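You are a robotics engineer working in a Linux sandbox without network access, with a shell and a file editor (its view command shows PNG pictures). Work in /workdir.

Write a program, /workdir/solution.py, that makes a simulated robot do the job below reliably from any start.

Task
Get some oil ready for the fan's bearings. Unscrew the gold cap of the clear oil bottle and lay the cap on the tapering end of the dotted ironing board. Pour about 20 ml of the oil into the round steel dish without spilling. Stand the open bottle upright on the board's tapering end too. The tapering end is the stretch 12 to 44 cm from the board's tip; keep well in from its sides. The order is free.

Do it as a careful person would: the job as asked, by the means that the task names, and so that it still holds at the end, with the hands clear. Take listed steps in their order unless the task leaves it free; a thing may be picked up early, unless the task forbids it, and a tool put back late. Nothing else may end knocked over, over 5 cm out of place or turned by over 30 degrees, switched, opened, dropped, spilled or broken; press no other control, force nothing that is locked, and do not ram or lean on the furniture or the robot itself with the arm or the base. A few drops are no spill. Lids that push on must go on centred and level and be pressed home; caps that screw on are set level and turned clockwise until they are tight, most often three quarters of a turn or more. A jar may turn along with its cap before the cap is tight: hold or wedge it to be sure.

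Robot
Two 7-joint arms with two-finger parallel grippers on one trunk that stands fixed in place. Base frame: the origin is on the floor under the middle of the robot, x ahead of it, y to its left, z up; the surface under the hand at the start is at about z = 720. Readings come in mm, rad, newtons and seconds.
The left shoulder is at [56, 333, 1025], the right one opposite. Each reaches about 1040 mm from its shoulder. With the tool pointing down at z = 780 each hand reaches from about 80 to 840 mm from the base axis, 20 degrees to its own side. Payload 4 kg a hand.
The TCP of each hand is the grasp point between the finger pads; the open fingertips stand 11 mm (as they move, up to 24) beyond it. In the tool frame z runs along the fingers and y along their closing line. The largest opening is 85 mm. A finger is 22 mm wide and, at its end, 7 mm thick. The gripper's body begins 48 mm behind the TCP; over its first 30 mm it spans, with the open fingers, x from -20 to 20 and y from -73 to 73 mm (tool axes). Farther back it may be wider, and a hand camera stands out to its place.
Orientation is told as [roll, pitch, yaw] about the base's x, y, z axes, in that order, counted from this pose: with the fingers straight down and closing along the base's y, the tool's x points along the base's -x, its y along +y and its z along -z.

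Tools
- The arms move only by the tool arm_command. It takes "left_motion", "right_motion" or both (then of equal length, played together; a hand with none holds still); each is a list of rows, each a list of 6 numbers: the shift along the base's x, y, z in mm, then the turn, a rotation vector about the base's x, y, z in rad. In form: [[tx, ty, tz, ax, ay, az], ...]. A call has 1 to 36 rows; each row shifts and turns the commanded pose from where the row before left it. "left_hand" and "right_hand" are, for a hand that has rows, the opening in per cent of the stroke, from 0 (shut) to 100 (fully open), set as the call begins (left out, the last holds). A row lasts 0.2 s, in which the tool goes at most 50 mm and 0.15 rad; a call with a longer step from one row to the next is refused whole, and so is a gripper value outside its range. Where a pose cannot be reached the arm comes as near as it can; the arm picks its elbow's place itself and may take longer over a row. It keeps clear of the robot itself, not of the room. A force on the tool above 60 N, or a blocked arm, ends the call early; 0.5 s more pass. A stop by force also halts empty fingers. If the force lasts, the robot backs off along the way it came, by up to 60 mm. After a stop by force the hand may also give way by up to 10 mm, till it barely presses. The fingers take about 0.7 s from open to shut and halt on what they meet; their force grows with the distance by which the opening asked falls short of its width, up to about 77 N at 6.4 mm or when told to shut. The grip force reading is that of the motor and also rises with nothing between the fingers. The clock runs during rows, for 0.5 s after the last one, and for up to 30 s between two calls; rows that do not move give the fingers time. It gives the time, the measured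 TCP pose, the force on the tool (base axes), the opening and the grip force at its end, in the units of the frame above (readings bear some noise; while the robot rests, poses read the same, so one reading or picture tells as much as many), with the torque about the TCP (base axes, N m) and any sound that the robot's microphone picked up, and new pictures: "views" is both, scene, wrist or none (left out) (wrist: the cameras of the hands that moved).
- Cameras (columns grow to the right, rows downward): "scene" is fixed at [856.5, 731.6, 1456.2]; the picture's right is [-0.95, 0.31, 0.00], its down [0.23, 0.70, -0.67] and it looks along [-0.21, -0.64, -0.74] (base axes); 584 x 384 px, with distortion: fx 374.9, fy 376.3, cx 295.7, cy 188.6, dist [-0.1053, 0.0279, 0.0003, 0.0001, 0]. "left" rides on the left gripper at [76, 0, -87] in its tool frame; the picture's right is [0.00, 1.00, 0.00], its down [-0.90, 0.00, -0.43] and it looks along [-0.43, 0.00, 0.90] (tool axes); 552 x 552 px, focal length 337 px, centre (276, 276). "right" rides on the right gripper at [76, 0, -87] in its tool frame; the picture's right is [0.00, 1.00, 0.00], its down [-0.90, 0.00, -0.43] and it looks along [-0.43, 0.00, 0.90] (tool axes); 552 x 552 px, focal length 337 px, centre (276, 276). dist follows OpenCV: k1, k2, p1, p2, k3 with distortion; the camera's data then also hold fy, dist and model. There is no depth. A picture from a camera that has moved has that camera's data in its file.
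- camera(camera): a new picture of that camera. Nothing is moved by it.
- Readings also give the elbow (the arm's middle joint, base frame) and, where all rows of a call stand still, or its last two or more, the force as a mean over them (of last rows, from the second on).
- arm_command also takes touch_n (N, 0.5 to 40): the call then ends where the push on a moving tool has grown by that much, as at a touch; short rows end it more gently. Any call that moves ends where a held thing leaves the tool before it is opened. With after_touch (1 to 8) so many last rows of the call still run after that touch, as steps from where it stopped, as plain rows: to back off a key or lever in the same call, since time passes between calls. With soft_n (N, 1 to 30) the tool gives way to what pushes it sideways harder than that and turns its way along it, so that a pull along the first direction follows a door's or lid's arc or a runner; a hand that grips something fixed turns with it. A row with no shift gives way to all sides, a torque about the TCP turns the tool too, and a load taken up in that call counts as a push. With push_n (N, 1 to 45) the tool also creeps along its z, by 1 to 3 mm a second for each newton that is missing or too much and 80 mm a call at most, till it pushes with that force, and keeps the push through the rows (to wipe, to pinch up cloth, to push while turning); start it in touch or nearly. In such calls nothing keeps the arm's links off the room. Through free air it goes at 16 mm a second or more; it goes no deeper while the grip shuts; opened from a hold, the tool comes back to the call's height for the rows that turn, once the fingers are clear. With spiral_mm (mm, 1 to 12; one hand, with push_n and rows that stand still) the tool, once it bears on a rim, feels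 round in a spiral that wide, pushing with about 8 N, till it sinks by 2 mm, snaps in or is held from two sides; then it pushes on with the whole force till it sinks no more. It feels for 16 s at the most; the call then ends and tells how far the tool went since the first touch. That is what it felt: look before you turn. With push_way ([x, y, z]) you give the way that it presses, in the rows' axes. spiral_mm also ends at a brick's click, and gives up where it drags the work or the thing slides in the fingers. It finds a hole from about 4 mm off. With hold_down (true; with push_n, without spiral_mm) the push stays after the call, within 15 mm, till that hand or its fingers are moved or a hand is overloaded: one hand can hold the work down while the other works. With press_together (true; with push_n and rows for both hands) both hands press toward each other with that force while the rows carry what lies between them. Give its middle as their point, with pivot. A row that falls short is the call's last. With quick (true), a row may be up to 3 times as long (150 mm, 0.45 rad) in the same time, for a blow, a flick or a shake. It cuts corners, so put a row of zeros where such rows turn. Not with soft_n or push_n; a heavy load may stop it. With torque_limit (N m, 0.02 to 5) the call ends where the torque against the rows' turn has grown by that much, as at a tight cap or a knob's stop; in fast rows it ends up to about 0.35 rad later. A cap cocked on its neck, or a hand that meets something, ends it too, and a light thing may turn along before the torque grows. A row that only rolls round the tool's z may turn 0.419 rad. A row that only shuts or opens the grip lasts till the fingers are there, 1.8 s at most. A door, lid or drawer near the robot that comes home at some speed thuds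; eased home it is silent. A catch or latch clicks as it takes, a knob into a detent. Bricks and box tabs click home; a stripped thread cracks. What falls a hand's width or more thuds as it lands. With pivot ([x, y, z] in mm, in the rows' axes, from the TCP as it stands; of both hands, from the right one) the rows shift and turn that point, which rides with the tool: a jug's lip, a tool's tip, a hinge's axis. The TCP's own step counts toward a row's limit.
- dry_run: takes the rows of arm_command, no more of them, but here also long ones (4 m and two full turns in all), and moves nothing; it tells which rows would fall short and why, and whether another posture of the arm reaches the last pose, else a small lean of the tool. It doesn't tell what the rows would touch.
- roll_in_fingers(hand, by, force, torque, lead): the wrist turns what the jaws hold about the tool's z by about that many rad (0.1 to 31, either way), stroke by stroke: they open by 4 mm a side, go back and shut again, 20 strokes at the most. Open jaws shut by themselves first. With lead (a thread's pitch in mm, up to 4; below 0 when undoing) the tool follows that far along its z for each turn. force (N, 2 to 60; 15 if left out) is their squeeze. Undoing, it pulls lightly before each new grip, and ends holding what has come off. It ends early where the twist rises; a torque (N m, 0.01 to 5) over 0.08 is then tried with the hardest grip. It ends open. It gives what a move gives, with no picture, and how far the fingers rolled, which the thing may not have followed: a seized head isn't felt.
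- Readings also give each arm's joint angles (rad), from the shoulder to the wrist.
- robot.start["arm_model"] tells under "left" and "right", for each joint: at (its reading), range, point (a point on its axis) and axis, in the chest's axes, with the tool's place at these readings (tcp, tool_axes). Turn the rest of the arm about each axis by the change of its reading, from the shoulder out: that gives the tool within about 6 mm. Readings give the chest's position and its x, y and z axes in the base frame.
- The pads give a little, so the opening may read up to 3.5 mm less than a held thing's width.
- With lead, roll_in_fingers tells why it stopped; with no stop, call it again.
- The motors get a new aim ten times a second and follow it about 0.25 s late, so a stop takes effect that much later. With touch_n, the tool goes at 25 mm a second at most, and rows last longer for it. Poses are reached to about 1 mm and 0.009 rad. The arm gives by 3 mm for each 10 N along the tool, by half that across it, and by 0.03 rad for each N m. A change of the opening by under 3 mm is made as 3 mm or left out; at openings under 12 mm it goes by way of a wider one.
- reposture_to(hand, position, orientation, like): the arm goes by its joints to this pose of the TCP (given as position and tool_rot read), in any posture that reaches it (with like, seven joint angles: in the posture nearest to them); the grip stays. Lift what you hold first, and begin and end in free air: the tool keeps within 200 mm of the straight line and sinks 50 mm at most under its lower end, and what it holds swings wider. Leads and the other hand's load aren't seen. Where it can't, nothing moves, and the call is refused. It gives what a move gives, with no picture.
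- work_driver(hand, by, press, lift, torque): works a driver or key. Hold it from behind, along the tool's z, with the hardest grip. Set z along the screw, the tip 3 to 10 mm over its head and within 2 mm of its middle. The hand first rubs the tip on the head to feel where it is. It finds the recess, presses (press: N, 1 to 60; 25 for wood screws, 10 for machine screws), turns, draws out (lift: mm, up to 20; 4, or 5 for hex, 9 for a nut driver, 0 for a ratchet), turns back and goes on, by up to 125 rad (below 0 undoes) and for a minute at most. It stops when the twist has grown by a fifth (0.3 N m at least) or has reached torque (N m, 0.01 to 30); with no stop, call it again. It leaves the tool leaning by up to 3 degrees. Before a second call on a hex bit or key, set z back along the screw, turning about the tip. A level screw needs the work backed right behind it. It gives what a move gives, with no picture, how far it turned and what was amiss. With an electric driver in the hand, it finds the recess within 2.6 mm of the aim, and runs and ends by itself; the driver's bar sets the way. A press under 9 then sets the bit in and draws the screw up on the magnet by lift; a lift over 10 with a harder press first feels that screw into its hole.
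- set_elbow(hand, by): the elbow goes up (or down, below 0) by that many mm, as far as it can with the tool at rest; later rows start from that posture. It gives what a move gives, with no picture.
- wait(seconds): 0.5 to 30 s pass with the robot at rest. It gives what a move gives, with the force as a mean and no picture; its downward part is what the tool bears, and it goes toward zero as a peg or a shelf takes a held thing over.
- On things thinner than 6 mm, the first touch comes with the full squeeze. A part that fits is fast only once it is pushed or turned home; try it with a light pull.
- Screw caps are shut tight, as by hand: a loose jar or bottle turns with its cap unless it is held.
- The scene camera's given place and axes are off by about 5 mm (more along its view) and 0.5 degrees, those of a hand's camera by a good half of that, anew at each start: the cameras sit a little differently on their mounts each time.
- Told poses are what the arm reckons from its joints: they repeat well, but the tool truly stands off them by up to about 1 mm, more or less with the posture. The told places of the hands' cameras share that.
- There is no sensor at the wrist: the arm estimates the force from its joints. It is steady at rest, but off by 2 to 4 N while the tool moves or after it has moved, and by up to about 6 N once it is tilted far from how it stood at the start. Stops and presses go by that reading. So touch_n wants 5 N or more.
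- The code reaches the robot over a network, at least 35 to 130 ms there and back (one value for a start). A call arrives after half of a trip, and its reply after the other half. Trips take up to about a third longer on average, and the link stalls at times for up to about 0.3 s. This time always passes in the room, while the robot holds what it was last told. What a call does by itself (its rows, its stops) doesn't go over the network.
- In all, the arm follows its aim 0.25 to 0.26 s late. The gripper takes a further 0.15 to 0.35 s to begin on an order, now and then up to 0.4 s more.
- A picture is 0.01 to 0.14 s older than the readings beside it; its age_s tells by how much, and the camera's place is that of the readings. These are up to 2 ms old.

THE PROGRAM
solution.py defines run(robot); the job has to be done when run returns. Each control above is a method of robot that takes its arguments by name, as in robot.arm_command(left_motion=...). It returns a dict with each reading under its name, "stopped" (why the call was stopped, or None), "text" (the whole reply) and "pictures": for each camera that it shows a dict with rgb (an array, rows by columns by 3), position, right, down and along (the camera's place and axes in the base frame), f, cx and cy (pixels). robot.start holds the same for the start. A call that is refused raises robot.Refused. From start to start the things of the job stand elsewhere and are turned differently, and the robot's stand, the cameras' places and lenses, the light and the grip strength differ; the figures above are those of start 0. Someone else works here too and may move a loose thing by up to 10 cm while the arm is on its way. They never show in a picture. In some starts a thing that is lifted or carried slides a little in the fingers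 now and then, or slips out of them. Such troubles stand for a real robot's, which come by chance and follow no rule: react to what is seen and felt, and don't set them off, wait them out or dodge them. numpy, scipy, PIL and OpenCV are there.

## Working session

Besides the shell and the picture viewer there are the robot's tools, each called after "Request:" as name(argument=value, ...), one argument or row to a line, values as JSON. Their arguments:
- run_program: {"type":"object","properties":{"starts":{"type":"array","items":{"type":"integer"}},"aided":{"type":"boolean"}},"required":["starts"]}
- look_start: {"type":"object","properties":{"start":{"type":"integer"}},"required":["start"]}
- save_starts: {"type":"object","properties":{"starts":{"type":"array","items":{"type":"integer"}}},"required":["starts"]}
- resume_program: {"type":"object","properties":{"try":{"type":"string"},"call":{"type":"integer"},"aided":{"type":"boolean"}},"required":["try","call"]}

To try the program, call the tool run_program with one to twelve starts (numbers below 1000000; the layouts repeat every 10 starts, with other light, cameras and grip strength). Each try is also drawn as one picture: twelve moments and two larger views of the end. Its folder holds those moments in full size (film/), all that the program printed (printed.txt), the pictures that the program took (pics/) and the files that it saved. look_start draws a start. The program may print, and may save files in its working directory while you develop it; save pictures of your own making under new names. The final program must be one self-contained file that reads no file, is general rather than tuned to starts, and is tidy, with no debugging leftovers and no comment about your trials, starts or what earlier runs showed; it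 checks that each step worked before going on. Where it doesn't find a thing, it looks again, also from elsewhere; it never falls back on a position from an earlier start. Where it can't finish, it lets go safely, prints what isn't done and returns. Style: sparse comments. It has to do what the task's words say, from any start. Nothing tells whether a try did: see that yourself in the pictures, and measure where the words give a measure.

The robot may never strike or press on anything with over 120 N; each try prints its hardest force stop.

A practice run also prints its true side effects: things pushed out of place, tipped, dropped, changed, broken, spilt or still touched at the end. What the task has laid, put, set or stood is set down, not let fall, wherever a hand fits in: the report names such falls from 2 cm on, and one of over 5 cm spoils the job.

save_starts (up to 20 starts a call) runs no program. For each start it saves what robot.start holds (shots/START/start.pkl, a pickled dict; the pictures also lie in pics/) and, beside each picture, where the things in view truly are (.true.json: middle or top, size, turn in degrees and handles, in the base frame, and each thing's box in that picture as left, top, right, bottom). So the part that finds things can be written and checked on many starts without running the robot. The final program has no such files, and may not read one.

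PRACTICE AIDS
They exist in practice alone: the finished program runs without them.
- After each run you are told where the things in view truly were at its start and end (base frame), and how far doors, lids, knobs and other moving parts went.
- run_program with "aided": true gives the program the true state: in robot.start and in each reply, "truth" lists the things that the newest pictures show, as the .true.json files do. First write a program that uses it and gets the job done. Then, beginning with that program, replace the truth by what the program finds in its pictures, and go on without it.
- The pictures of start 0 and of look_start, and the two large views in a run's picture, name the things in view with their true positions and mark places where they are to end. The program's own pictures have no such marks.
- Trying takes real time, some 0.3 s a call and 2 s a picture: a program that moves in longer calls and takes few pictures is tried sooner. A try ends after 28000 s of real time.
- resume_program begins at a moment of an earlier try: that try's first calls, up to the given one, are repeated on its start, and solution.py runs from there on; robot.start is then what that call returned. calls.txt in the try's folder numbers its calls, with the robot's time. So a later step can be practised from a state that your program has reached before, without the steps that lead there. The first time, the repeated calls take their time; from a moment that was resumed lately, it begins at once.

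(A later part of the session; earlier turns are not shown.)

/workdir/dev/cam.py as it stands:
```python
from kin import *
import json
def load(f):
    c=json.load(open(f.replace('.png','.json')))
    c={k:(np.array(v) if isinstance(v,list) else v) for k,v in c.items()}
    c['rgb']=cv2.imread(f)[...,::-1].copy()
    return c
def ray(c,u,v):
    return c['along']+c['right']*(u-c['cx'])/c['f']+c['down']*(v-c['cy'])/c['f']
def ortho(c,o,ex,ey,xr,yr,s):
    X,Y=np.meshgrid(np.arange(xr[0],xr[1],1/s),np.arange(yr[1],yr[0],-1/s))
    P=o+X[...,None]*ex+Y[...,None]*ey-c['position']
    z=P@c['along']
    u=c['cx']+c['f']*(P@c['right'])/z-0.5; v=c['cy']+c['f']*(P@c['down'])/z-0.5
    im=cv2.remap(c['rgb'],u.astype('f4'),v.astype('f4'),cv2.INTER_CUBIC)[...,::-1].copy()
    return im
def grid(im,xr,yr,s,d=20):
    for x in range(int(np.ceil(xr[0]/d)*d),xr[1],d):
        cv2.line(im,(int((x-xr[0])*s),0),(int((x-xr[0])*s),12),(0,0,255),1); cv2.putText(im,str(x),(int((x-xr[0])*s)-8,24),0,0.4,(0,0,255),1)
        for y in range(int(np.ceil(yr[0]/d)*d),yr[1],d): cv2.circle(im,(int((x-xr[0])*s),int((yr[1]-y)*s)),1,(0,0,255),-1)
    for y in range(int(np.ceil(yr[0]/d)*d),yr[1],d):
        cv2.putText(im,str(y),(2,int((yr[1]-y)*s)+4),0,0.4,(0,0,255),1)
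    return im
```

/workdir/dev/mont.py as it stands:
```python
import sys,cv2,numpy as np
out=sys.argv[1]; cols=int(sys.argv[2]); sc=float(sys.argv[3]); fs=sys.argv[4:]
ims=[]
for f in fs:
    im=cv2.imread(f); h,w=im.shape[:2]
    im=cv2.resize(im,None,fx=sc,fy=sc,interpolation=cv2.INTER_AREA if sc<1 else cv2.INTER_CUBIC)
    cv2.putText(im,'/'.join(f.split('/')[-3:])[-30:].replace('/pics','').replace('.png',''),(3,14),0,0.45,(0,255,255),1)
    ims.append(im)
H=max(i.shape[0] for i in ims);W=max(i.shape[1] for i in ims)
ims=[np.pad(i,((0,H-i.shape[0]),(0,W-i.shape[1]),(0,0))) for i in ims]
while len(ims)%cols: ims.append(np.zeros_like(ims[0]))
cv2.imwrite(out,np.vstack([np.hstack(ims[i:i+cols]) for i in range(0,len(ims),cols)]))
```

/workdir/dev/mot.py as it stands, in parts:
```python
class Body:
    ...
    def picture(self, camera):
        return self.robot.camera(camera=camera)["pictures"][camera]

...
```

View /workdir/dev/m2.png

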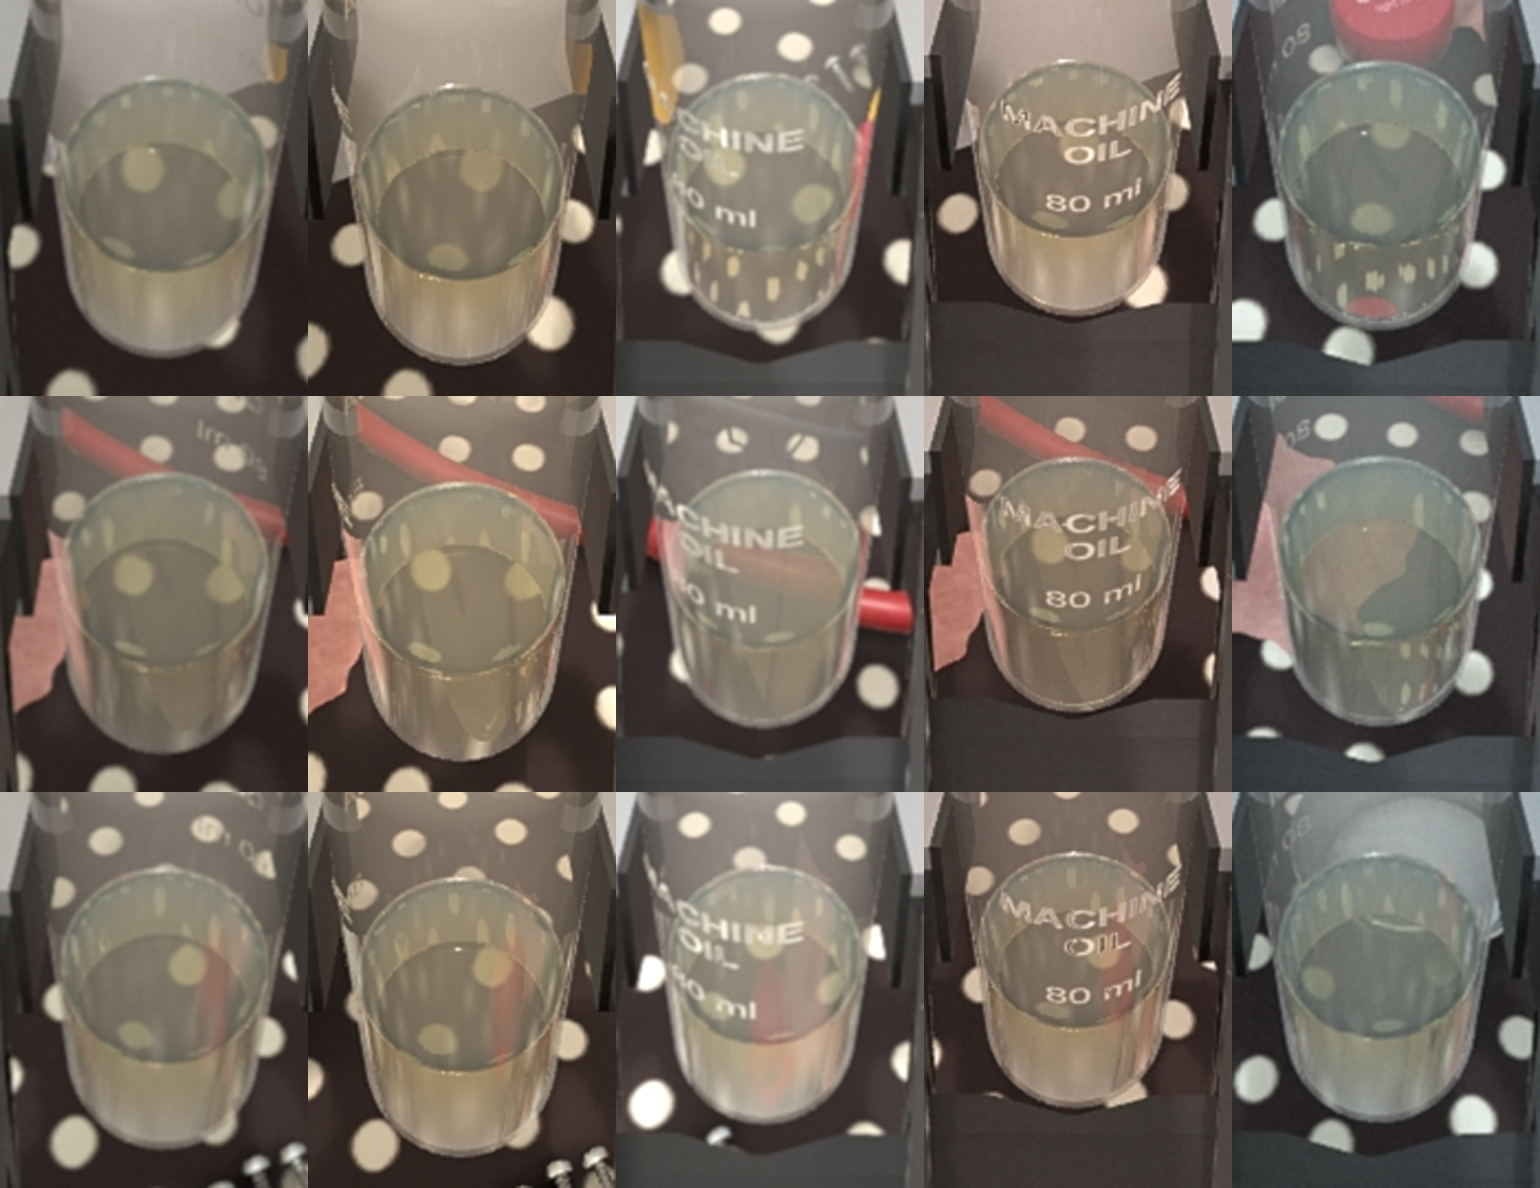

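```bash
cd /workdir; ls runs/009_start0/pics/*.png | sed 's/.*\///' | tr '\n' ' '; python - <<'E'
import cv2,numpy as np,glob
R=sorted(glob.glob('runs/009_start0/pics/*_right.png'))
ims=[]
for f in R:
    n=int(f.split('/')[-1][:3])
    g=f'runs/009_start0/pics/{n-1:03d}_left.png'
    im=cv2.imread(g)
    if im is None: continue
    im=cv2.resize(im[340:520,205:345],None,fx=1.9,fy=1.9,interpolation=cv2.INTER_CUBIC); cv2.putText(im,str(n-1),(3,14),0,.5,(0,255,255)); ims.append(im)
while len(ims)%6: ims.append(ims[0]*0)
cv2.imwrite('dev/m2.png',np.vstack([np.hstack(ims[i:i+6]) for i in range(0,len(ims),6)]))
E
```

```text
115_left.png 121_left.png 122_right.png 127_left.png 130_left.png 132_left.png 135_left.png 136_right.png 141_left.png 143_left.png 146_left.png 149_left.png 150_right.png 155_left.png 157_left.png 159_left.png 162_left.png 163_right.png 168_left.png 171_left.png 173_left.png 176_left.png 177_right.png 182_left.png 184_left.png 187_left.png 190_left.png 191_right.png 195_left.png 198_left.png 200_left.png 203_left.png 204_right.png 209_left.png 211_left.png 213_left.png 216_left.png 217_right.png 222_left.png 224_left.png 227_left.png 230_left.png 231_right.png 235_left.png 238_left.png 240_left.png 243_left.png 244_right.png 248_left.png 251_left.png 253_left.png 256_left.png 257_right.png 
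```

View /workdir/dev/m2.png

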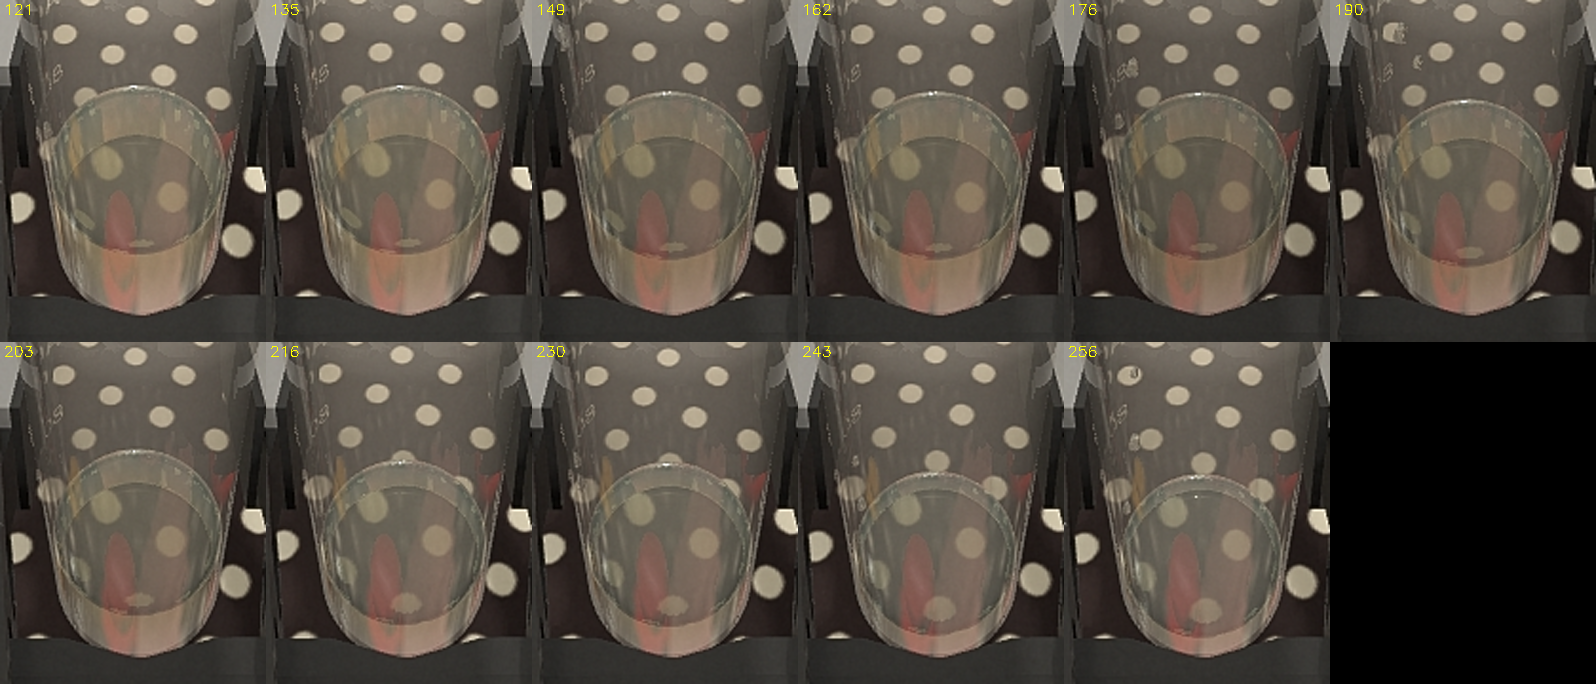

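```bash
cd /workdir; python dev/mont.py dev/m2.png 3 0.9 runs/009_start0/pics/{122,191,257}_right.png runs/009_start0/pics/{121,130,132}_left.png; ls runs/008_start0/pics runs/005_start0/pics runs/006_start0/pics runs/007_start0/pics | grep png | tr '\n' ' '
```

```text
000_left.png 000_right.png 000_scene.png 006_left.png 016_left.png 019_right.png 021_right.png 022_scene.png 027_right.png 028_left.png 033_right.png 034_left.png 035_scene.png 038_right.png 040_right.png 041_left.png 041_right.png 045_left.png 049_right.png 052_right.png 054_left.png 056_right.png 057_left.png 062_right.png 068_right.png 072_right.png 073_left.png 074_left.png 078_right.png 079_left.png 082_right.png 085_left.png 088_left.png 090_left.png 093_left.png 097_left.png 100_left.png 104_left.png 107_left.png 110_left.png 111_scene.png 113_left.png 
```

View /workdir/dev/m2.png

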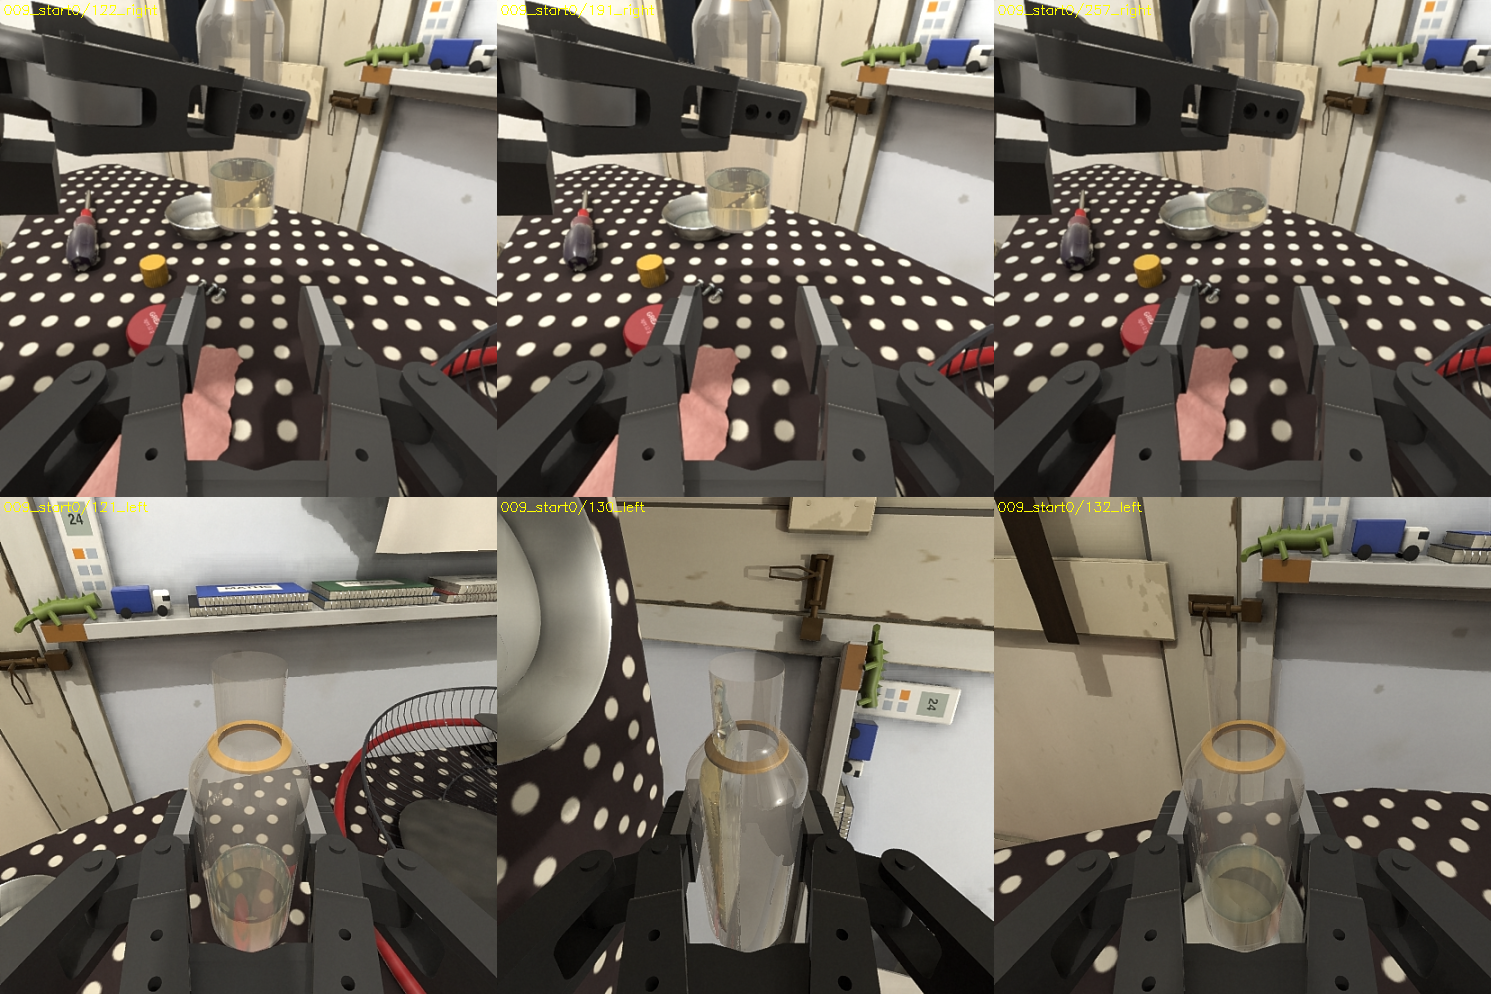

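```bash
cd /workdir/dev; python - <<'E'
from cam import *
import glob
rows=[]
for s in (4,8):
    fs=sorted(glob.glob(f'../runs/010_start{s}/pics/*_left.png'))[1:3]
    rows.append(np.hstack([ortho(load(f),np.array([0,0,720.]),np.array([0,-1.,0]),np.array([1.,0,0]),(-620,200),(600,1100),1) for f in fs]))
cv2.imwrite('m2.png',np.vstack(rows))
for s in (0,1,2,4,5,8):
    c=json.load(open(f'../shots/{s}/pics/000_left.json')) if glob.glob(f'../shots/{s}/pics/000_left.json') else None
    print(s,c)
E
ls ../shots/0 ../shots/0/pics; cat ../shots/0/pics/*scene.true.json | head -c 1500
```

```text
0 {'position': [364.1, 319.2, 1137.8], 'right': [-0.0005, 1.0, 0.001], 'down': [0.9021, -0.0, 0.4314], 'along': [0.4314, 0.0012, -0.9021], 'f': 336.8, 'cx': 276.0, 'cy': 276.0, 'age_s': 0.1}
1 {'position': [390.4, 277.4, 1135.1], 'right': [-0.0001, 1.0, -0.0004], 'down': [0.9005, 0.0003, 0.4348], 'along': [0.4348, -0.0003, -0.9005], 'f': 336.8, 'cx': 276.0, 'cy': 276.0, 'age_s': 0.101}
2 {'position': [416.6, 230.3, 1073.5], 'right': [0.0012, 1.0, 0.0009], 'down': [0.9025, -0.0015, 0.4306], 'along': [0.4306, 0.0002, -0.9025], 'f': 336.8, 'cx': 276.0, 'cy': 276.0, 'age_s': 0.037}
4 {'position': [390.2, 402.6, 1153.9], 'right': [-0.0014, 1.0, -0.0006], 'down': [0.9025, 0.0015, 0.4306], 'along': [0.4306, 0.0001, -0.9025], 'f': 336.8, 'cx': 276.0, 'cy': 276.0, 'age_s': 0.039}
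5 {'position': [464.4, 316.1, 1087.8], 'right': [-0.0001, 1.0, 0.0008], 'down': [0.9028, -0.0003, 0.43], 'along': [0.43, 0.0008, -0.9028], 'f': 336.8, 'cx': 276.0, 'cy': 276.0, 'age_s': 0.03}
8 {'position': [449.8, 341.3, 1097.8], 'right': [-0.0006, 1.0, -0.0015], 'down': [0.9031, 0.0011, 0.4295], 'along': [0.4295, -0.0011, -0.9031], 'f': 336.8, 'cx': 276.0, 'cy': 276.0, 'age_s': 0.029}
../shots/0:
pics
start.pkl

../shots/0/pics:
000_left.json
000_left.png
000_left.true.json
000_right.json
000_right.png
000_right.true.json
000_scene.json
000_scene.png
000_scene.true.json
{"time_s": 0.0, "things": [{"name": "oil bottle", "centre": [932.0, 9.0, 786.0], "size": [39.0, 39.0, 133.0], "yaw": 148.0, "tilt": 0, "foot_top_z": [720.0, 853.0], "box": [165, 159, 188, 197]}, {"name": "ironing board nose", "top": [845.0, 290.0, 720.0], "size": [340.0, 200.0], "yaw": -90.0}, {"name": "steel parts dish", "centre": [908.0, 239.0, 733.0], "size": [94.0, 92.0, 25.0], "yaw": -128.0, "tilt": 0, "foot_top_z": [720.0, 745.0], "box": [181, 237, 224, 275]}, {"name": "fan motor", "centre": [303.0, 541.0, 1073.0], "handles": [[303.0, 541.0, 1074.0]], "moves": "turns", "axis": [0.34, 0.25, 0.91], "pivot": [287.0, 529.0, 1083.0], "now": -0.0, "shut_open": [-42.0, 42.0], "box": [558, 128, 598, 237]}, {"name": "tilt neck", "centre": [271.0, 517.0, 996.0], "handles": [[260.0, 509.0, 1012.0]], "moves": "turns", "axis": [-0.6, 0.8, 0.0], "pivot": [283.0, 526.0, 969.0], "now": 25.0, "shut_open": [0.0, 25.0], "box": [563, 222, 579, 233]}, {"name": "motor cover", "centre": [247.0, 499.0, 1106.0], "size": [126.0, 126.0, 32.0], "yaw": -53.0, "tilt": 65, "foot_top_z": [1042.0, 1170.0], "box": [577, 127, 598, 139]}, {"name": "speed dial", "centre": [313.0, 486.0, 861.0], "handles": [[315.0, 483.0, 861.0]], "moves":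 "turns", "axis": [-0.6, 0.8, 0.0], "pivot": [309.0, 492.0, 861.0], "now": 0.0, "shut_open": [0.0, 135.0], "box": [509, 232, 526, 252]}, {"name": "fan column", "centre": [284.0, 525.0, 772.0], "handles": [[283.0, 526.0, 699.0]], "moves": "slides", "axis": [0.0, 0.0, 1.0], 
```

View /workdir/dev/m2.png

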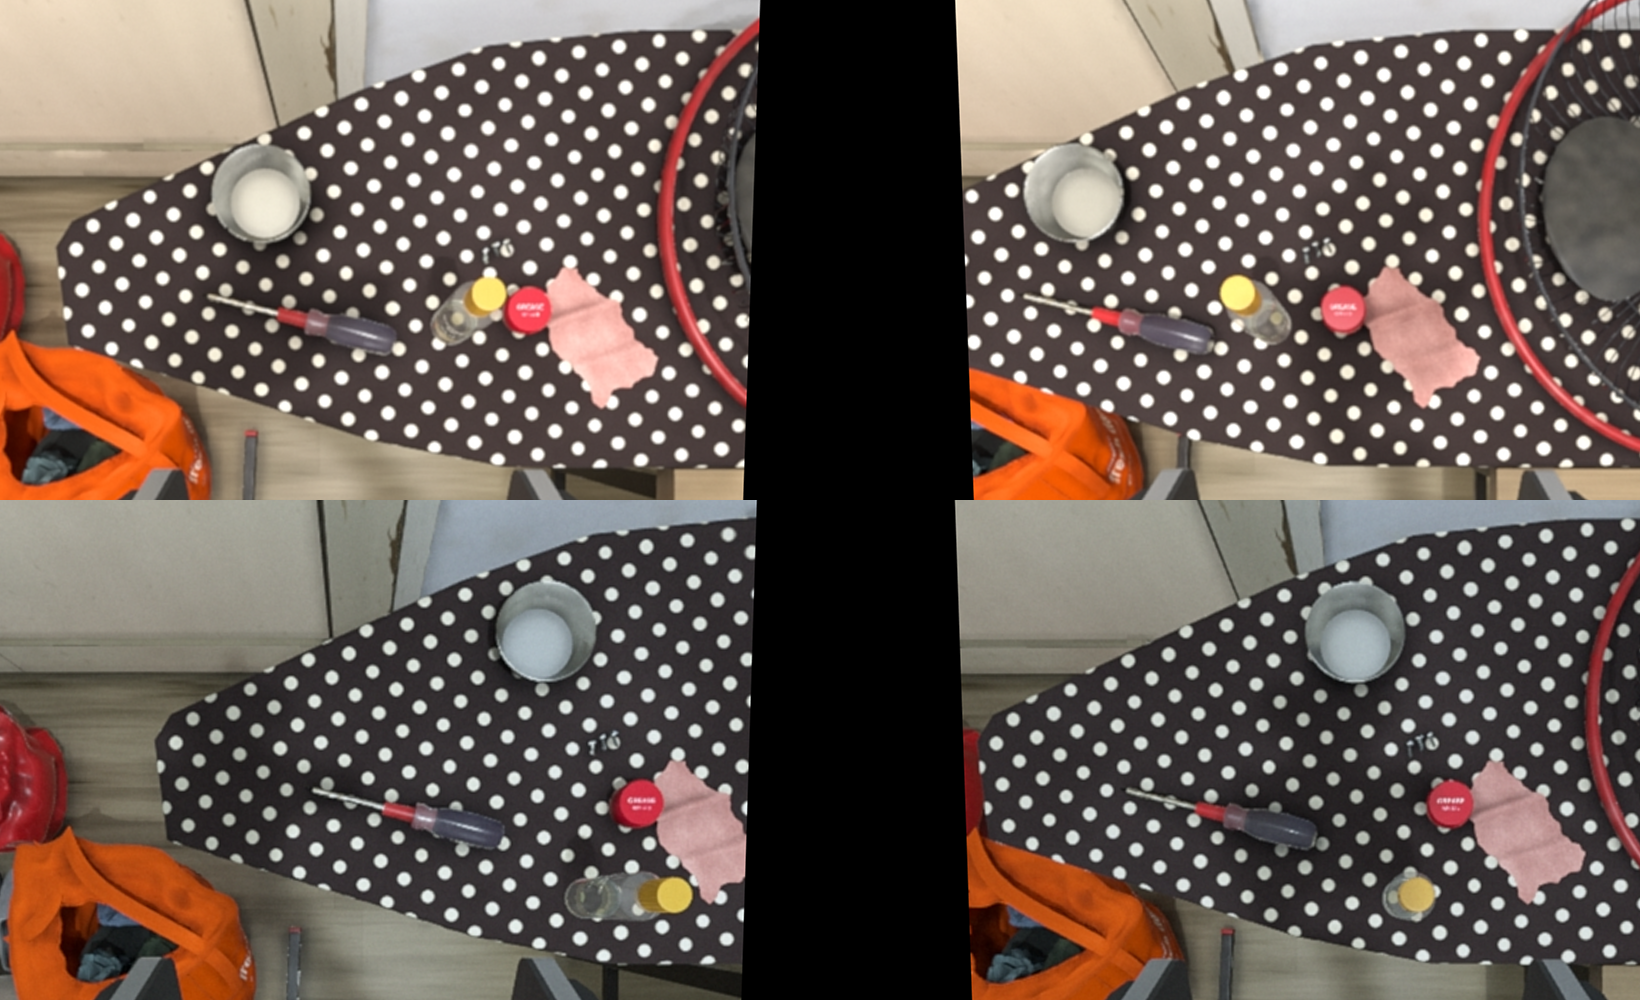

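```bash
cd /workdir/dev; python - <<'E'
from cam import *
import glob
ims=[]
for s in (1,2,3,4,5,8):
    fs=sorted(glob.glob(f'../runs/010_start{s}/pics/*_left.png'))
    tr=json.load(open(f'../shots/{s}/pics/000_scene.true.json'))
    b=[t for t in tr['things'] if t['name']=='oil bottle'][0]['centre']; cap=np.array([b[0],b[1],844.])
    r=[]
    for f in fs[1:3]+fs[3:4]+fs[5:6]+fs[7:8]:
        c=load(f); d=cap-c['position']; z=d@c['along']; u=276+c['f']*(d@c['right'])/z; v=276+c['f']*(d@c['down'])/z; w=max(c['f']*30/z,5)
        im=cv2.getRectSubPix(c['rgb'],(int(2*w),int(2*w)),(u,v)); 
        hsv=cv2.cvtColor(im.astype('f4')/255,cv2.COLOR_RGB2HSV)
        k=int(w); core=hsv[k-k//4:k+k//4+1,k-k//4:k+k//4+1].reshape(-1,3)
        print(s,f[-12:-9],np.percentile(core,[10,90],axis=0).T.round(2).tolist(),end=' | ') if f in (fs[2],fs[5]) else None
        r.append(cv2.resize(im[...,::-1],(150,150),interpolation=cv2.INTER_NEAREST))
        r.append(cv2.cvtColor(cv2.resize((hsv[...,1]*255).astype('u1'),(150,150),interpolation=cv2.INTER_NEAREST),cv2.COLOR_GRAY2BGR))
    print(); ims.append(np.hstack(r))
cv2.imwrite('m2.png',np.vstack(ims))
E
```

```text
1 009 [[39.17, 45.18], [0.63, 0.77], [0.76, 1.0]] | 1 016 [[39.55, 40.43], [0.77, 0.81], [0.66, 0.72]] | 
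2 009 [[37.59, 43.26], [0.67, 0.8], [0.78, 1.0]] | 2 016 [[37.81, 38.51], [0.8, 0.83], [0.68, 0.73]] | 
3 010 [[38.79, 39.31], [0.53, 0.55], [0.85, 0.85]] | 3 017 [[5.0, 51.43], [0.06, 0.2], [0.24, 0.71]] | 
4 009 [[47.85, 57.37], [0.45, 0.48], [0.99, 1.0]] | 4 016 [[39.73, 50.23], [0.48, 0.78], [0.74, 1.0]] | 
5 009 [[36.77, 40.12], [0.65, 0.8], [0.76, 0.98]] | 5 016 [[36.71, 37.68], [0.78, 0.83], [0.75, 0.82]] | 
8 009 [[42.86, 44.57], [0.44, 0.52], [0.76, 0.82]] | 8 016 [[42.5, 43.85], [0.72, 0.77], [0.5, 0.55]] | 
```

View /workdir/dev/m2.png

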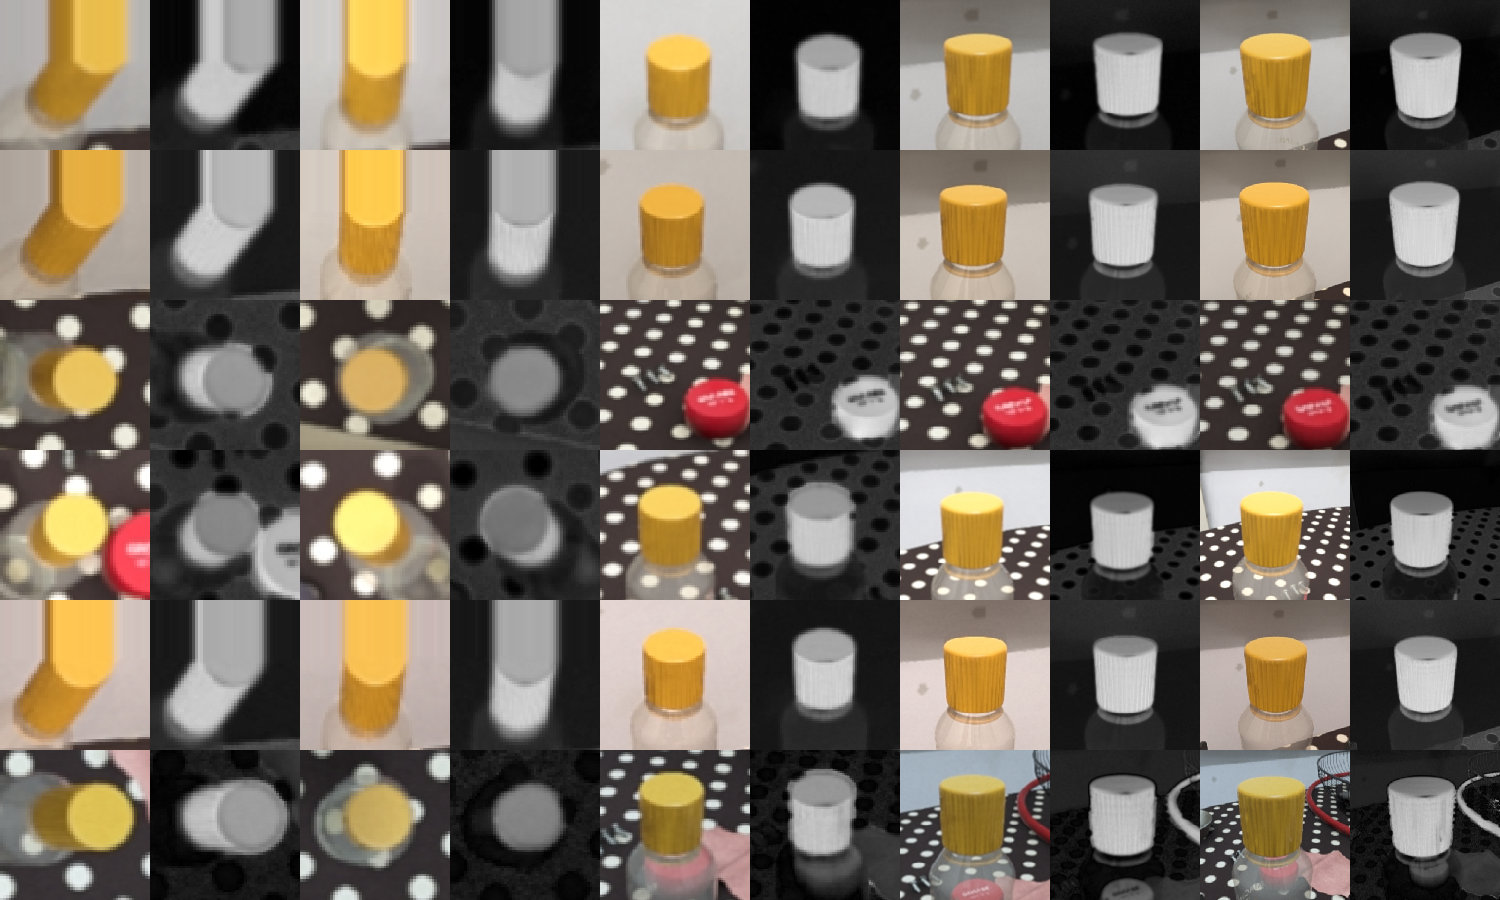

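```bash
mkdir -p /workdir/src; cd /workdir/src; cat > a_base.py <<'E'
"""Open the oil bottle, pour 20 ml into the steel dish, and leave cap and bottle on the board's tapering end.

The left hand carries and pours the bottle; the right hand unscrews and lays the cap.
Lengths are in mm, in the base frame unless a name says otherwise.
"""
import cv2
import numpy as np
from scipy import ndimage
from scipy.optimize import brentq, least_squares
from scipy.spatial.transform import Rotation

rad = np.radians
UP = np.array([0.0, 0.0, 1.0])
TOOL_DOWN = np.diag([-1.0, 1.0, -1.0])

BOARD_Z = 720.0
DOT_PITCH, DOT_R = 30.0, 7.0
DISH_R, DISH_FOOT_R, DISH_H = 47.0, 32.0, 25.0
CAP_R, CAP_H = 12.5, 24.0
BOTTLE_R, BOTTLE_H, OIL_R = 19.3, 133.0, 18.0
CAP_AT, COLLAR_AT = 124.0, 107.0        # heights above the bottle's foot
ML_PER_MM = np.pi * OIL_R ** 2 / 1000


class Trouble(Exception):
    """A step that could not be done."""


def unit(v):
    return np.asarray(v, float) / np.linalg.norm(v)


def turn(axis, angle):
    return cv2.Rodrigues(np.asarray(axis, float) * float(angle))[0]


def rotvec(R):
    return Rotation.from_matrix(R).as_rotvec()


def heading(az):
    return np.array([np.cos(az), np.sin(az), 0.0])


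def at_height(p, height):
    return np.array([p[0], p[1], BOARD_Z + height])


def aim(az, dip, roll=0.0):
    """Tool axes for fingers that point toward az, dip below level, camera on top."""
    z = heading(az) * np.cos(dip) - UP * np.sin(dip)
    x = heading(az) * np.sin(dip) + UP * np.cos(dip)
    return turn(z, roll) @ np.column_stack([x, np.cross(z, x), z])


def circle(radius, height=0.0, axis=UP, n=48):
    a = unit(np.cross(axis, [0.0, 1.0, 0.0] if abs(axis[1]) < 0.9 else [1.0, 0.0, 0.0]))
    t = np.linspace(0, 2 * np.pi, n, endpoint=False)[:, None]
    return radius * (np.cos(t) * a + np.sin(t) * np.cross(axis, a)) + height * np.asarray(axis)


def disc(radius):
    return cv2.getStructuringElement(cv2.MORPH_ELLIPSE, (2 * int(radius) + 1,) * 2)


E
cat > b_view.py <<'E'
class View:
    """A picture of a hand camera."""
    FINGER_ROW = 315

    def __init__(self, picture):
        self.rgb = np.asarray(picture["rgb"], np.float32)[..., :3]
        self.position = np.array(picture["position"], float)
        self.axes = np.array([picture["right"], picture["down"], picture["along"]], float)
        self.f = float(picture["f"])
        self.centre = np.array([picture["cx"], picture["cy"]], float) - 0.5
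        self.clear = np.zeros(self.rgb.shape[:2], np.float32)
        self.clear[2:self.FINGER_ROW, 2:-2] = 1

    def project(self, points):
        d = (points - self.position) @ self.axes.T
        return self.centre + self.f * d[..., :2] / np.maximum(d[..., 2:], 1.0)

    def ray(self, pixel):
        return np.r_[(pixel - self.centre) / self.f, 1.0] @ self.axes

    def hit(self, pixel, z):
        ray = self.ray(pixel)
        return self.position + ray * (z - self.position[2]) / min(ray[2], -1e-3)

    def sample(self, image, points):
        uv = self.project(points).astype(np.float32)
        return cv2.remap(image, uv[..., 0], uv[..., 1], cv2.INTER_LINEAR)

    def hide(self, points):
        """Leave out what lies behind a held thing."""
        hull = cv2.convexHull(self.project(points).round().astype(np.int32))
        cv2.fillConvexPoly(self.clear, hull, 0.0)


FAN_OF_WAYS = circle(1.0, n=32)[:, :2]


def fit_outline(view, outline, shape, guess):
    """Fit shape(parameters) so that its picture just fills a convex outline; gives the misfit in mm too."""
    seen = (outline @ FAN_OF_WAYS.T).max(axis=0)

    def residual(x):
        return (view.project(shape(x)) @ FAN_OF_WAYS.T).max(axis=0) - seen
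    fit = least_squares(residual, guess, loss="soft_l1", f_scale=0.7)
    depth = (shape(fit.x).mean(axis=0) - view.position) @ view.axes[2]
    return fit.x, np.sqrt(np.mean(fit.fun ** 2)) * abs(depth) / view.f


def gold_blobs(view, saturation, box=None):
    """Outlines, to a fraction of a pixel, of the gold patches in a picture."""
    hue, sat, value = cv2.split(cv2.cvtColor(view.rgb / 255, cv2.COLOR_RGB2HSV))
    yellow = view.rgb[..., :2].min(axis=2) - view.rgb[..., 2]
    tinted = (hue > 27) & (hue < 66)
    seeds = tinted & (sat > saturation) & (value > 0.2)
    if box is not None:
        seeds &= box
    labels, _ = ndimage.label(seeds)
    for i, (rows, cols) in enumerate(ndimage.find_objects(labels), 1):
        window = np.s_[max(rows.start - 8, 0):rows.stop + 8, max(cols.start - 8, 0):cols.stop + 8]
        core = labels[window] == i
        if core.sum() < 40:
            continue
        zoom = 3 if core.size < 40000 else 1
        level = 0.55 * np.median(yellow[window][core])
        near = cv2.dilate(core.astype(np.uint8), disc(4)) * cv2.dilate(tinted[window].astype(np.uint8), disc(1))
        fine = cv2.resize(yellow[window] * near, None, fx=zoom, fy=zoom, interpolation=cv2.INTER_LINEAR) > level
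        yield fine.astype(np.uint8), zoom, np.array([window[1].start, window[0].start])


def outline_of(mask, zoom, corner):
    contours, _ = cv2.findContours(mask, cv2.RETR_EXTERNAL, cv2.CHAIN_APPROX_NONE)
    if not contours:
        return None
    hull = cv2.convexHull(max(contours, key=cv2.contourArea))[:, 0]
    return (hull + 0.5) / zoom - 0.5 + corner


def cap_shape(centre, axis=UP):
    return centre + np.vstack([circle(CAP_R, -CAP_H / 2, axis), circle(CAP_R, CAP_H / 2 - 1, axis),
                               circle(CAP_R - 1, CAP_H / 2, axis)])


def cap_outlines(view):
    for mask, zoom, corner in gold_blobs(view, 0.38):
        size = np.sqrt(mask.sum())
        mask = cv2.morphologyEx(mask, cv2.MORPH_OPEN, disc(min(0.08 * size, 20)))
        outline = outline_of(mask, zoom, corner)
        if outline is None or outline.min() < 1 or outline.max() > len(view.rgb) - 2:
            continue
        area = cv2.contourArea(outline.astype(np.float32))
        if area > 60 and mask.sum() / zoom ** 2 > 0.8 * area:
            depth = view.f * np.sqrt(2.2 * CAP_R * CAP_H / area)
            yield outline, view.position + depth * view.ray((outline.min(axis=0) + outline.max(axis=0)) / 2)


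E
cat > ../dev/lib.py <<'E'
import glob,json,cv2,numpy as np
for _f in sorted(glob.glob('/workdir/src/[a-z]_*.py')): exec(compile(open(_f).read(),_f,'exec'))
def load(f):
    c=json.load(open(f.replace('.png','.json'))); c['rgb']=cv2.imread(f)[...,::-1].copy(); return View(c)
def truth(s):
    return {t['name']:t for t in json.load(open(f'/workdir/shots/{s%10}/pics/000_scene.true.json'))['things']}
np.set_printoptions(precision=1,suppress=True,linewidth=200)
E
cd ../dev; cat > t3.py <<'E'
from lib import *
for s in (1,2,4,5,8):
    b=truth(s)['oil bottle']['centre']; cap=np.array([b[0],b[1],844.])
    for f in sorted(glob.glob(f'../runs/010_start{s}/pics/*_left.png'))[1:10]:
        v=load(f); out=[]
        for o,g in cap_outlines(v):
            x,e=fit_outline(v,o,cap_shape,g)
            out.append((x-cap, round(e,2)))
        print(s,f[-12:-9],'d=%.0f'%np.linalg.norm(cap-v.position),' '.join(f'{a}{e}' for a,e in out))
E
python t3.py
```

```text
1 006 d=527 [-17.7 221.9 -37.2]2.82 [-130.   394.2  -42.9]4.92 [-187.7  427.9   83. ]6.13 [ -47.3  721.5 -315.4]2.08 [-164.   573.2 -206.5]1.72 [-267.3  379.8   92.7]2.07 [-309.2  342.1  -26. ]3.9 [-412.8  -63.8 -189.7]1.43 [-367.5   76.6  113.1]4.14 [-702.4  385.3 -340.2]4.04 [-521.3  303.4   28.6]8.14
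1 009 d=474 [-19.3 128.  -30.9]2.7 [-327.1  272.  -188.4]4.37 [-339.6 -113.4  113.9]4.65 [-634.8  252.  -151.5]7.45
1 012 d=233 [913.6 208.3  86.5]0.58 [ 98.8 121.8  60.3]3.39 [ 2.6 -2.5 -2.9]0.25
1 014 d=171 [426.7 182.8  54.5]8.0 [ 0.7 -0.9  0.4]0.2
1 016 d=137 [-0.7 -1.1  0.8]0.16 [ 508.4  316.5 -265.7]3.98
1 019 d=109 [-1.3 -0.3  1.1]0.14 [ 176.5  -71.8 -146.4]6.49
1 021 d=83 [-1.6  0.2  1.3]0.1
1 023 d=83 [-1.5 -3.2  2. ]0.12 [ 162.6  -87.9 -162.7]5.17 [ 276.3  -48.9 -235. ]4.93 [ 466.3 -128.7 -423.3]3.72 [ 326.7 -118.8 -312.8]4.93 [ 267.3  212.6 -385.1]3.52
1 026 d=96 [-0.7 -0.8 26.4]0.13 [ 255.   -42.5 -193. ]4.85 [ 125.6  -58.6 -106.6]6.38 [ 466.7 -126.7 -399.1]3.6
2 006 d=523 [-137.5  215.4  117. ]3.65 [-275.5  307.4  205. ]3.25 [-307.1  327.1  -67.6]1.98 [-306.7  305.9 -135.9]1.51 [-417.3  199.   -48.5]5.06 [-478.4  558.5 -156.6]4.28 [-428.9  326.5   38.2]5.85 [-558.8  -18.6 -271.9]1.98 [-412.7  302.9  116.8]1.9 [-370.9  230.1  242.7]1.59 [-466.4  309.5   32.5]4.07 [-410.2  282.8  168.2]3.92 [-398.   261.4  210.6]3.6 [-510.5   49.6  -62.7]1.63 [-686.   490.1 -358.2]1.33 [-687.4  433.3 -233. ]2.57 [-822.5 -119.6 -405.1]6.54 [-661.7  234.3 -162.9]7.52 [-793.3  -58.7 -312.1]7.27
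2 009 d=474 [-330.3  122.8  120.8]5.12 [-349.1  129.5   41. ]5.75 [-347.1   -5.3  202.4]3.87 [-390.9  143.6    3.5]5.67 [-412.4   20.    43. ]5.56 [-511.5  400.8 -196.5]2.33 [-429.4   20.2   25.3]5.51 [-494.9 -101.3 -168.3]3.87 [-391.2   57.6  145.2]6.92 [-501.   -88.6 -104.2]2.09 [-562.5 -107.8 -187.2]5.5 [-435.8  -64.2  134.3]2.43 [-639.6 -156.4 -297.1]4.16 [-632.8 -180.8 -134.4]5.69 [-636.5 -127.3 -126.3]7.24 [-720.1 -212.9 -223.3]5.75 [-694.3 -147.5 -179.3]7.56
2 012 d=232 [845.  179.3  90.7]0.51 [778.3 301.7 -63. ]5.39 [ 93.9 112.9  63. ]3.48 [124.7 152.1 -15.3]5.16 [ 2.1  0.5 -1.4]0.18 [ 23.1 119.9  -9. ]5.32
2 014 d=171 [342.6 148.5  57.7]7.56 [1.2 0.6 0. ]0.26 [199.7 174.2 -61.2]5.41 [ 223.9  -75.7 -128.1]5.97 [ -7.   99.3 -29.8]6.14
2 016 d=137 [0.4 0.5 0.3]0.16 [  5.1  89.3 -29.8]6.35 [ 424.1  -88.5 -250.5]4.74 [ 151.5  -52.1 -105.3]6.44
2 019 d=107 [-0.8  1.1  0.7]0.12 [ 345.5  238.2 -181.8]4.88 [ 32.3  86.6 -45.2]6.5
2 021 d=83 [-0.5  0.4  1.5]0.08 [ 281.7  204.8 -206.6]5.02 [ 268.8  198.1 -254.9]4.47
2 023 d=83 [-0.7  1.1  0.5]0.09 [102.9 111.6 -89. ]6.22 [ 410.7  275.6 -436.7]3.16 [ 371.4  254.4 -438. ]3.15 [ 245.8  189.9 -344.9]3.48 [ 238.9  -12.9 -668.1]3.05 [  66.6  -16.6 -298. ]6.7
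2 026 d=96 [-0.2  1.5 25.1]0.09 [ 254.6  191.6 -183.4]4.7 [ 207.6  166.4 -194.3]4.94 [ 306.1  220.9 -400.6]2.67
4 006 d=380 [  1.2  -2.6 -15.3]0.41
4 009 d=377 [  2.    4.7 -14.8]0.32 [-114.8  159.1 -177.7]5.81
4 012 d=232 [293.3  60.4  53.9]3.31 [78.5 84.3 72. ]4.79 [ 6.3  0.4 -4. ]0.15 [-125.6 -217.2 -302.9]3.92
4 014 d=171 [304.5  58.9  36. ]3.37 [101.9  81.6  24.4]4.7 [ 9.3 -0.7 -5.5]0.19
4 016 d=136 [309.9  56.7  34.4]3.35 [121.6  76.7  20.3]4.55 [ 8.2 -0.7 -5.3]0.1
4 018 d=106 [318.2  55.4  33.1]3.45 [524.3 264.4 -78.1]4.94 [ 6.6 -0.1 -4.7]0.08
4 021 d=82 [320.7  54.5  31.9]3.41 [ 6.2  0.1 -4.5]0.08 [ 401.9  -60.9 -367.6]5.17
4 023 d=82 [319.6  54.3  31.9]3.43 [ 6.4  0.2 -4.6]0.07 [ 316.5  -75.6 -303.2]6.16
4 026 d=96 [316.7  53.9  37.9]3.39 [153.2  69.2  28.7]4.52 [ 6.6 -1.2 20.9]0.08 [ 304.3  -74.6 -267.6]6.21 [ 248.4 -145.4 -356.9]4.8
5 006 d=524 [-49.5 269.9   3.2]2.81 [-268.6  323.4  179.1]2.76 [-264.2  406.  -130. ]2.03 [-312.1  359.9 -171.1]2.08 [-381.8  -15.7 -195.2]2.08 [-337.6  153.   242.1]1.94 [-480.5  582.3 -191.7]3.92 [-381.   237.8  203.5]2.8 [-468.1  356.6  -30.2]3.09 [-450.2  339.    62.1]6.14 [-414.1  291.7  150.1]3.6 [-441.9  285.6   96.7]3.74 [-536.1  400.9 -146.5]2.55 [-662.6 -122.6 -168.5]3.99 [-738.4 -167.6 -268.8]7.33 [-801.7 -253.1 -342.1]6.42
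5 009 d=473 [-61.5 107.7  30.4]2.94 [-324.2  155.7   49.1]3.42 [-343.9   -1.6  199.6]3.98 [-381.  -143.4 -228.1]1.41 [-417.6  -78.3    3.3]3.9 [-408.1   21.1   35.2]5.34 [-544.8 -419.1 -265.3]3.41 [-485.3 -116.   -87.3]1.66 [-402.5   79.7  122.4]6.09 [-569.9 -134.4 -279.2]1.04 [-455.8  -77.2   53. ]4.95 [-422.8  123.   127.4]4.53 [-381.8   70.6  209.1]2.63 [-554.3 -100.9 -185.8]5.52 [-602.5 -127.2 -242.2]2.72 [-660.7 -327.  -209.4]2.6 [-756.4 -378.6 -307.1]6.13 [-812.4 -451.7 -341.5]5.09 [-659.4 -269.9 -131.1]7.35
5 012 d=233 [881.4 180.6  85.9]0.51 [ 385.1  296.3 -134.2]0.79 [11.3 -3.4 -5. ]0.21 [ 73.  136.  -85.4]4.71
5 014 d=172 [ 9.4 -2.8 -3. ]0.18 [-46.5  83.9 -15.8]6.34
5 016 d=136 [ 8.4 -2.6 -2.7]0.13 [ 434.6  -92.3 -254.3]4.78 [ 180.3  163.2 -244.3]4.45
5 019 d=108 [ 7.7 -2.5 -2.8]0.11 [ 367.1  243.1 -187.1]4.91 [ 298.6  -60.1 -203.7]4.42
5 021 d=82 [ 7.1 -2.3 -2.8]0.09 [ 218.9  169.2 -167.5]5.32 [ 450.7  290.  -397.1]3.34 [ 463.7  300.7 -578.1]2.63
5 023 d=83 [ 7.3 -2.2 -2.9]0.08 [ 297.2  213.3 -389. ]2.89
5 026 d=97 [ 7.  -2.5 22. ]0.08 [ 376.1  252.2 -363.9]3.75 [ 351.9  239.7 -385.3]3.87
8 006 d=424 [ 2.7 -7.4 -5.2]0.32
8 009 d=358 [  3.   -2.6 -11.3]0.17
8 012 d=232 [353.6  89.6  59.9]3.4 [ 5.  -1.1  2.7]0.2
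8 014 d=171 [366.8  87.1  41.8]3.47 [456.2 130.2  -4.3]4.16 [650.  191.6 -21.9]5.59 [ 6.8 -1.8  2. ]0.13
8 016 d=136 [367.5  83.5  41.3]3.38 [440.7 125.   -3. ]4.03 [ 5.2 -1.3  2.7]0.08
8 019 d=107 [379.3  81.2  38.9]3.57 [ 4.6 -0.7  2.7]0.08
8 021 d=82 [ 3.9 -0.4  2.7]0.08
8 023 d=82 [ 3.6 -1.6  2.9]0.06
8 026 d=96 [372.6  78.   43.8]3.42 [ 3.8 -1.2 27.7]0.07
```

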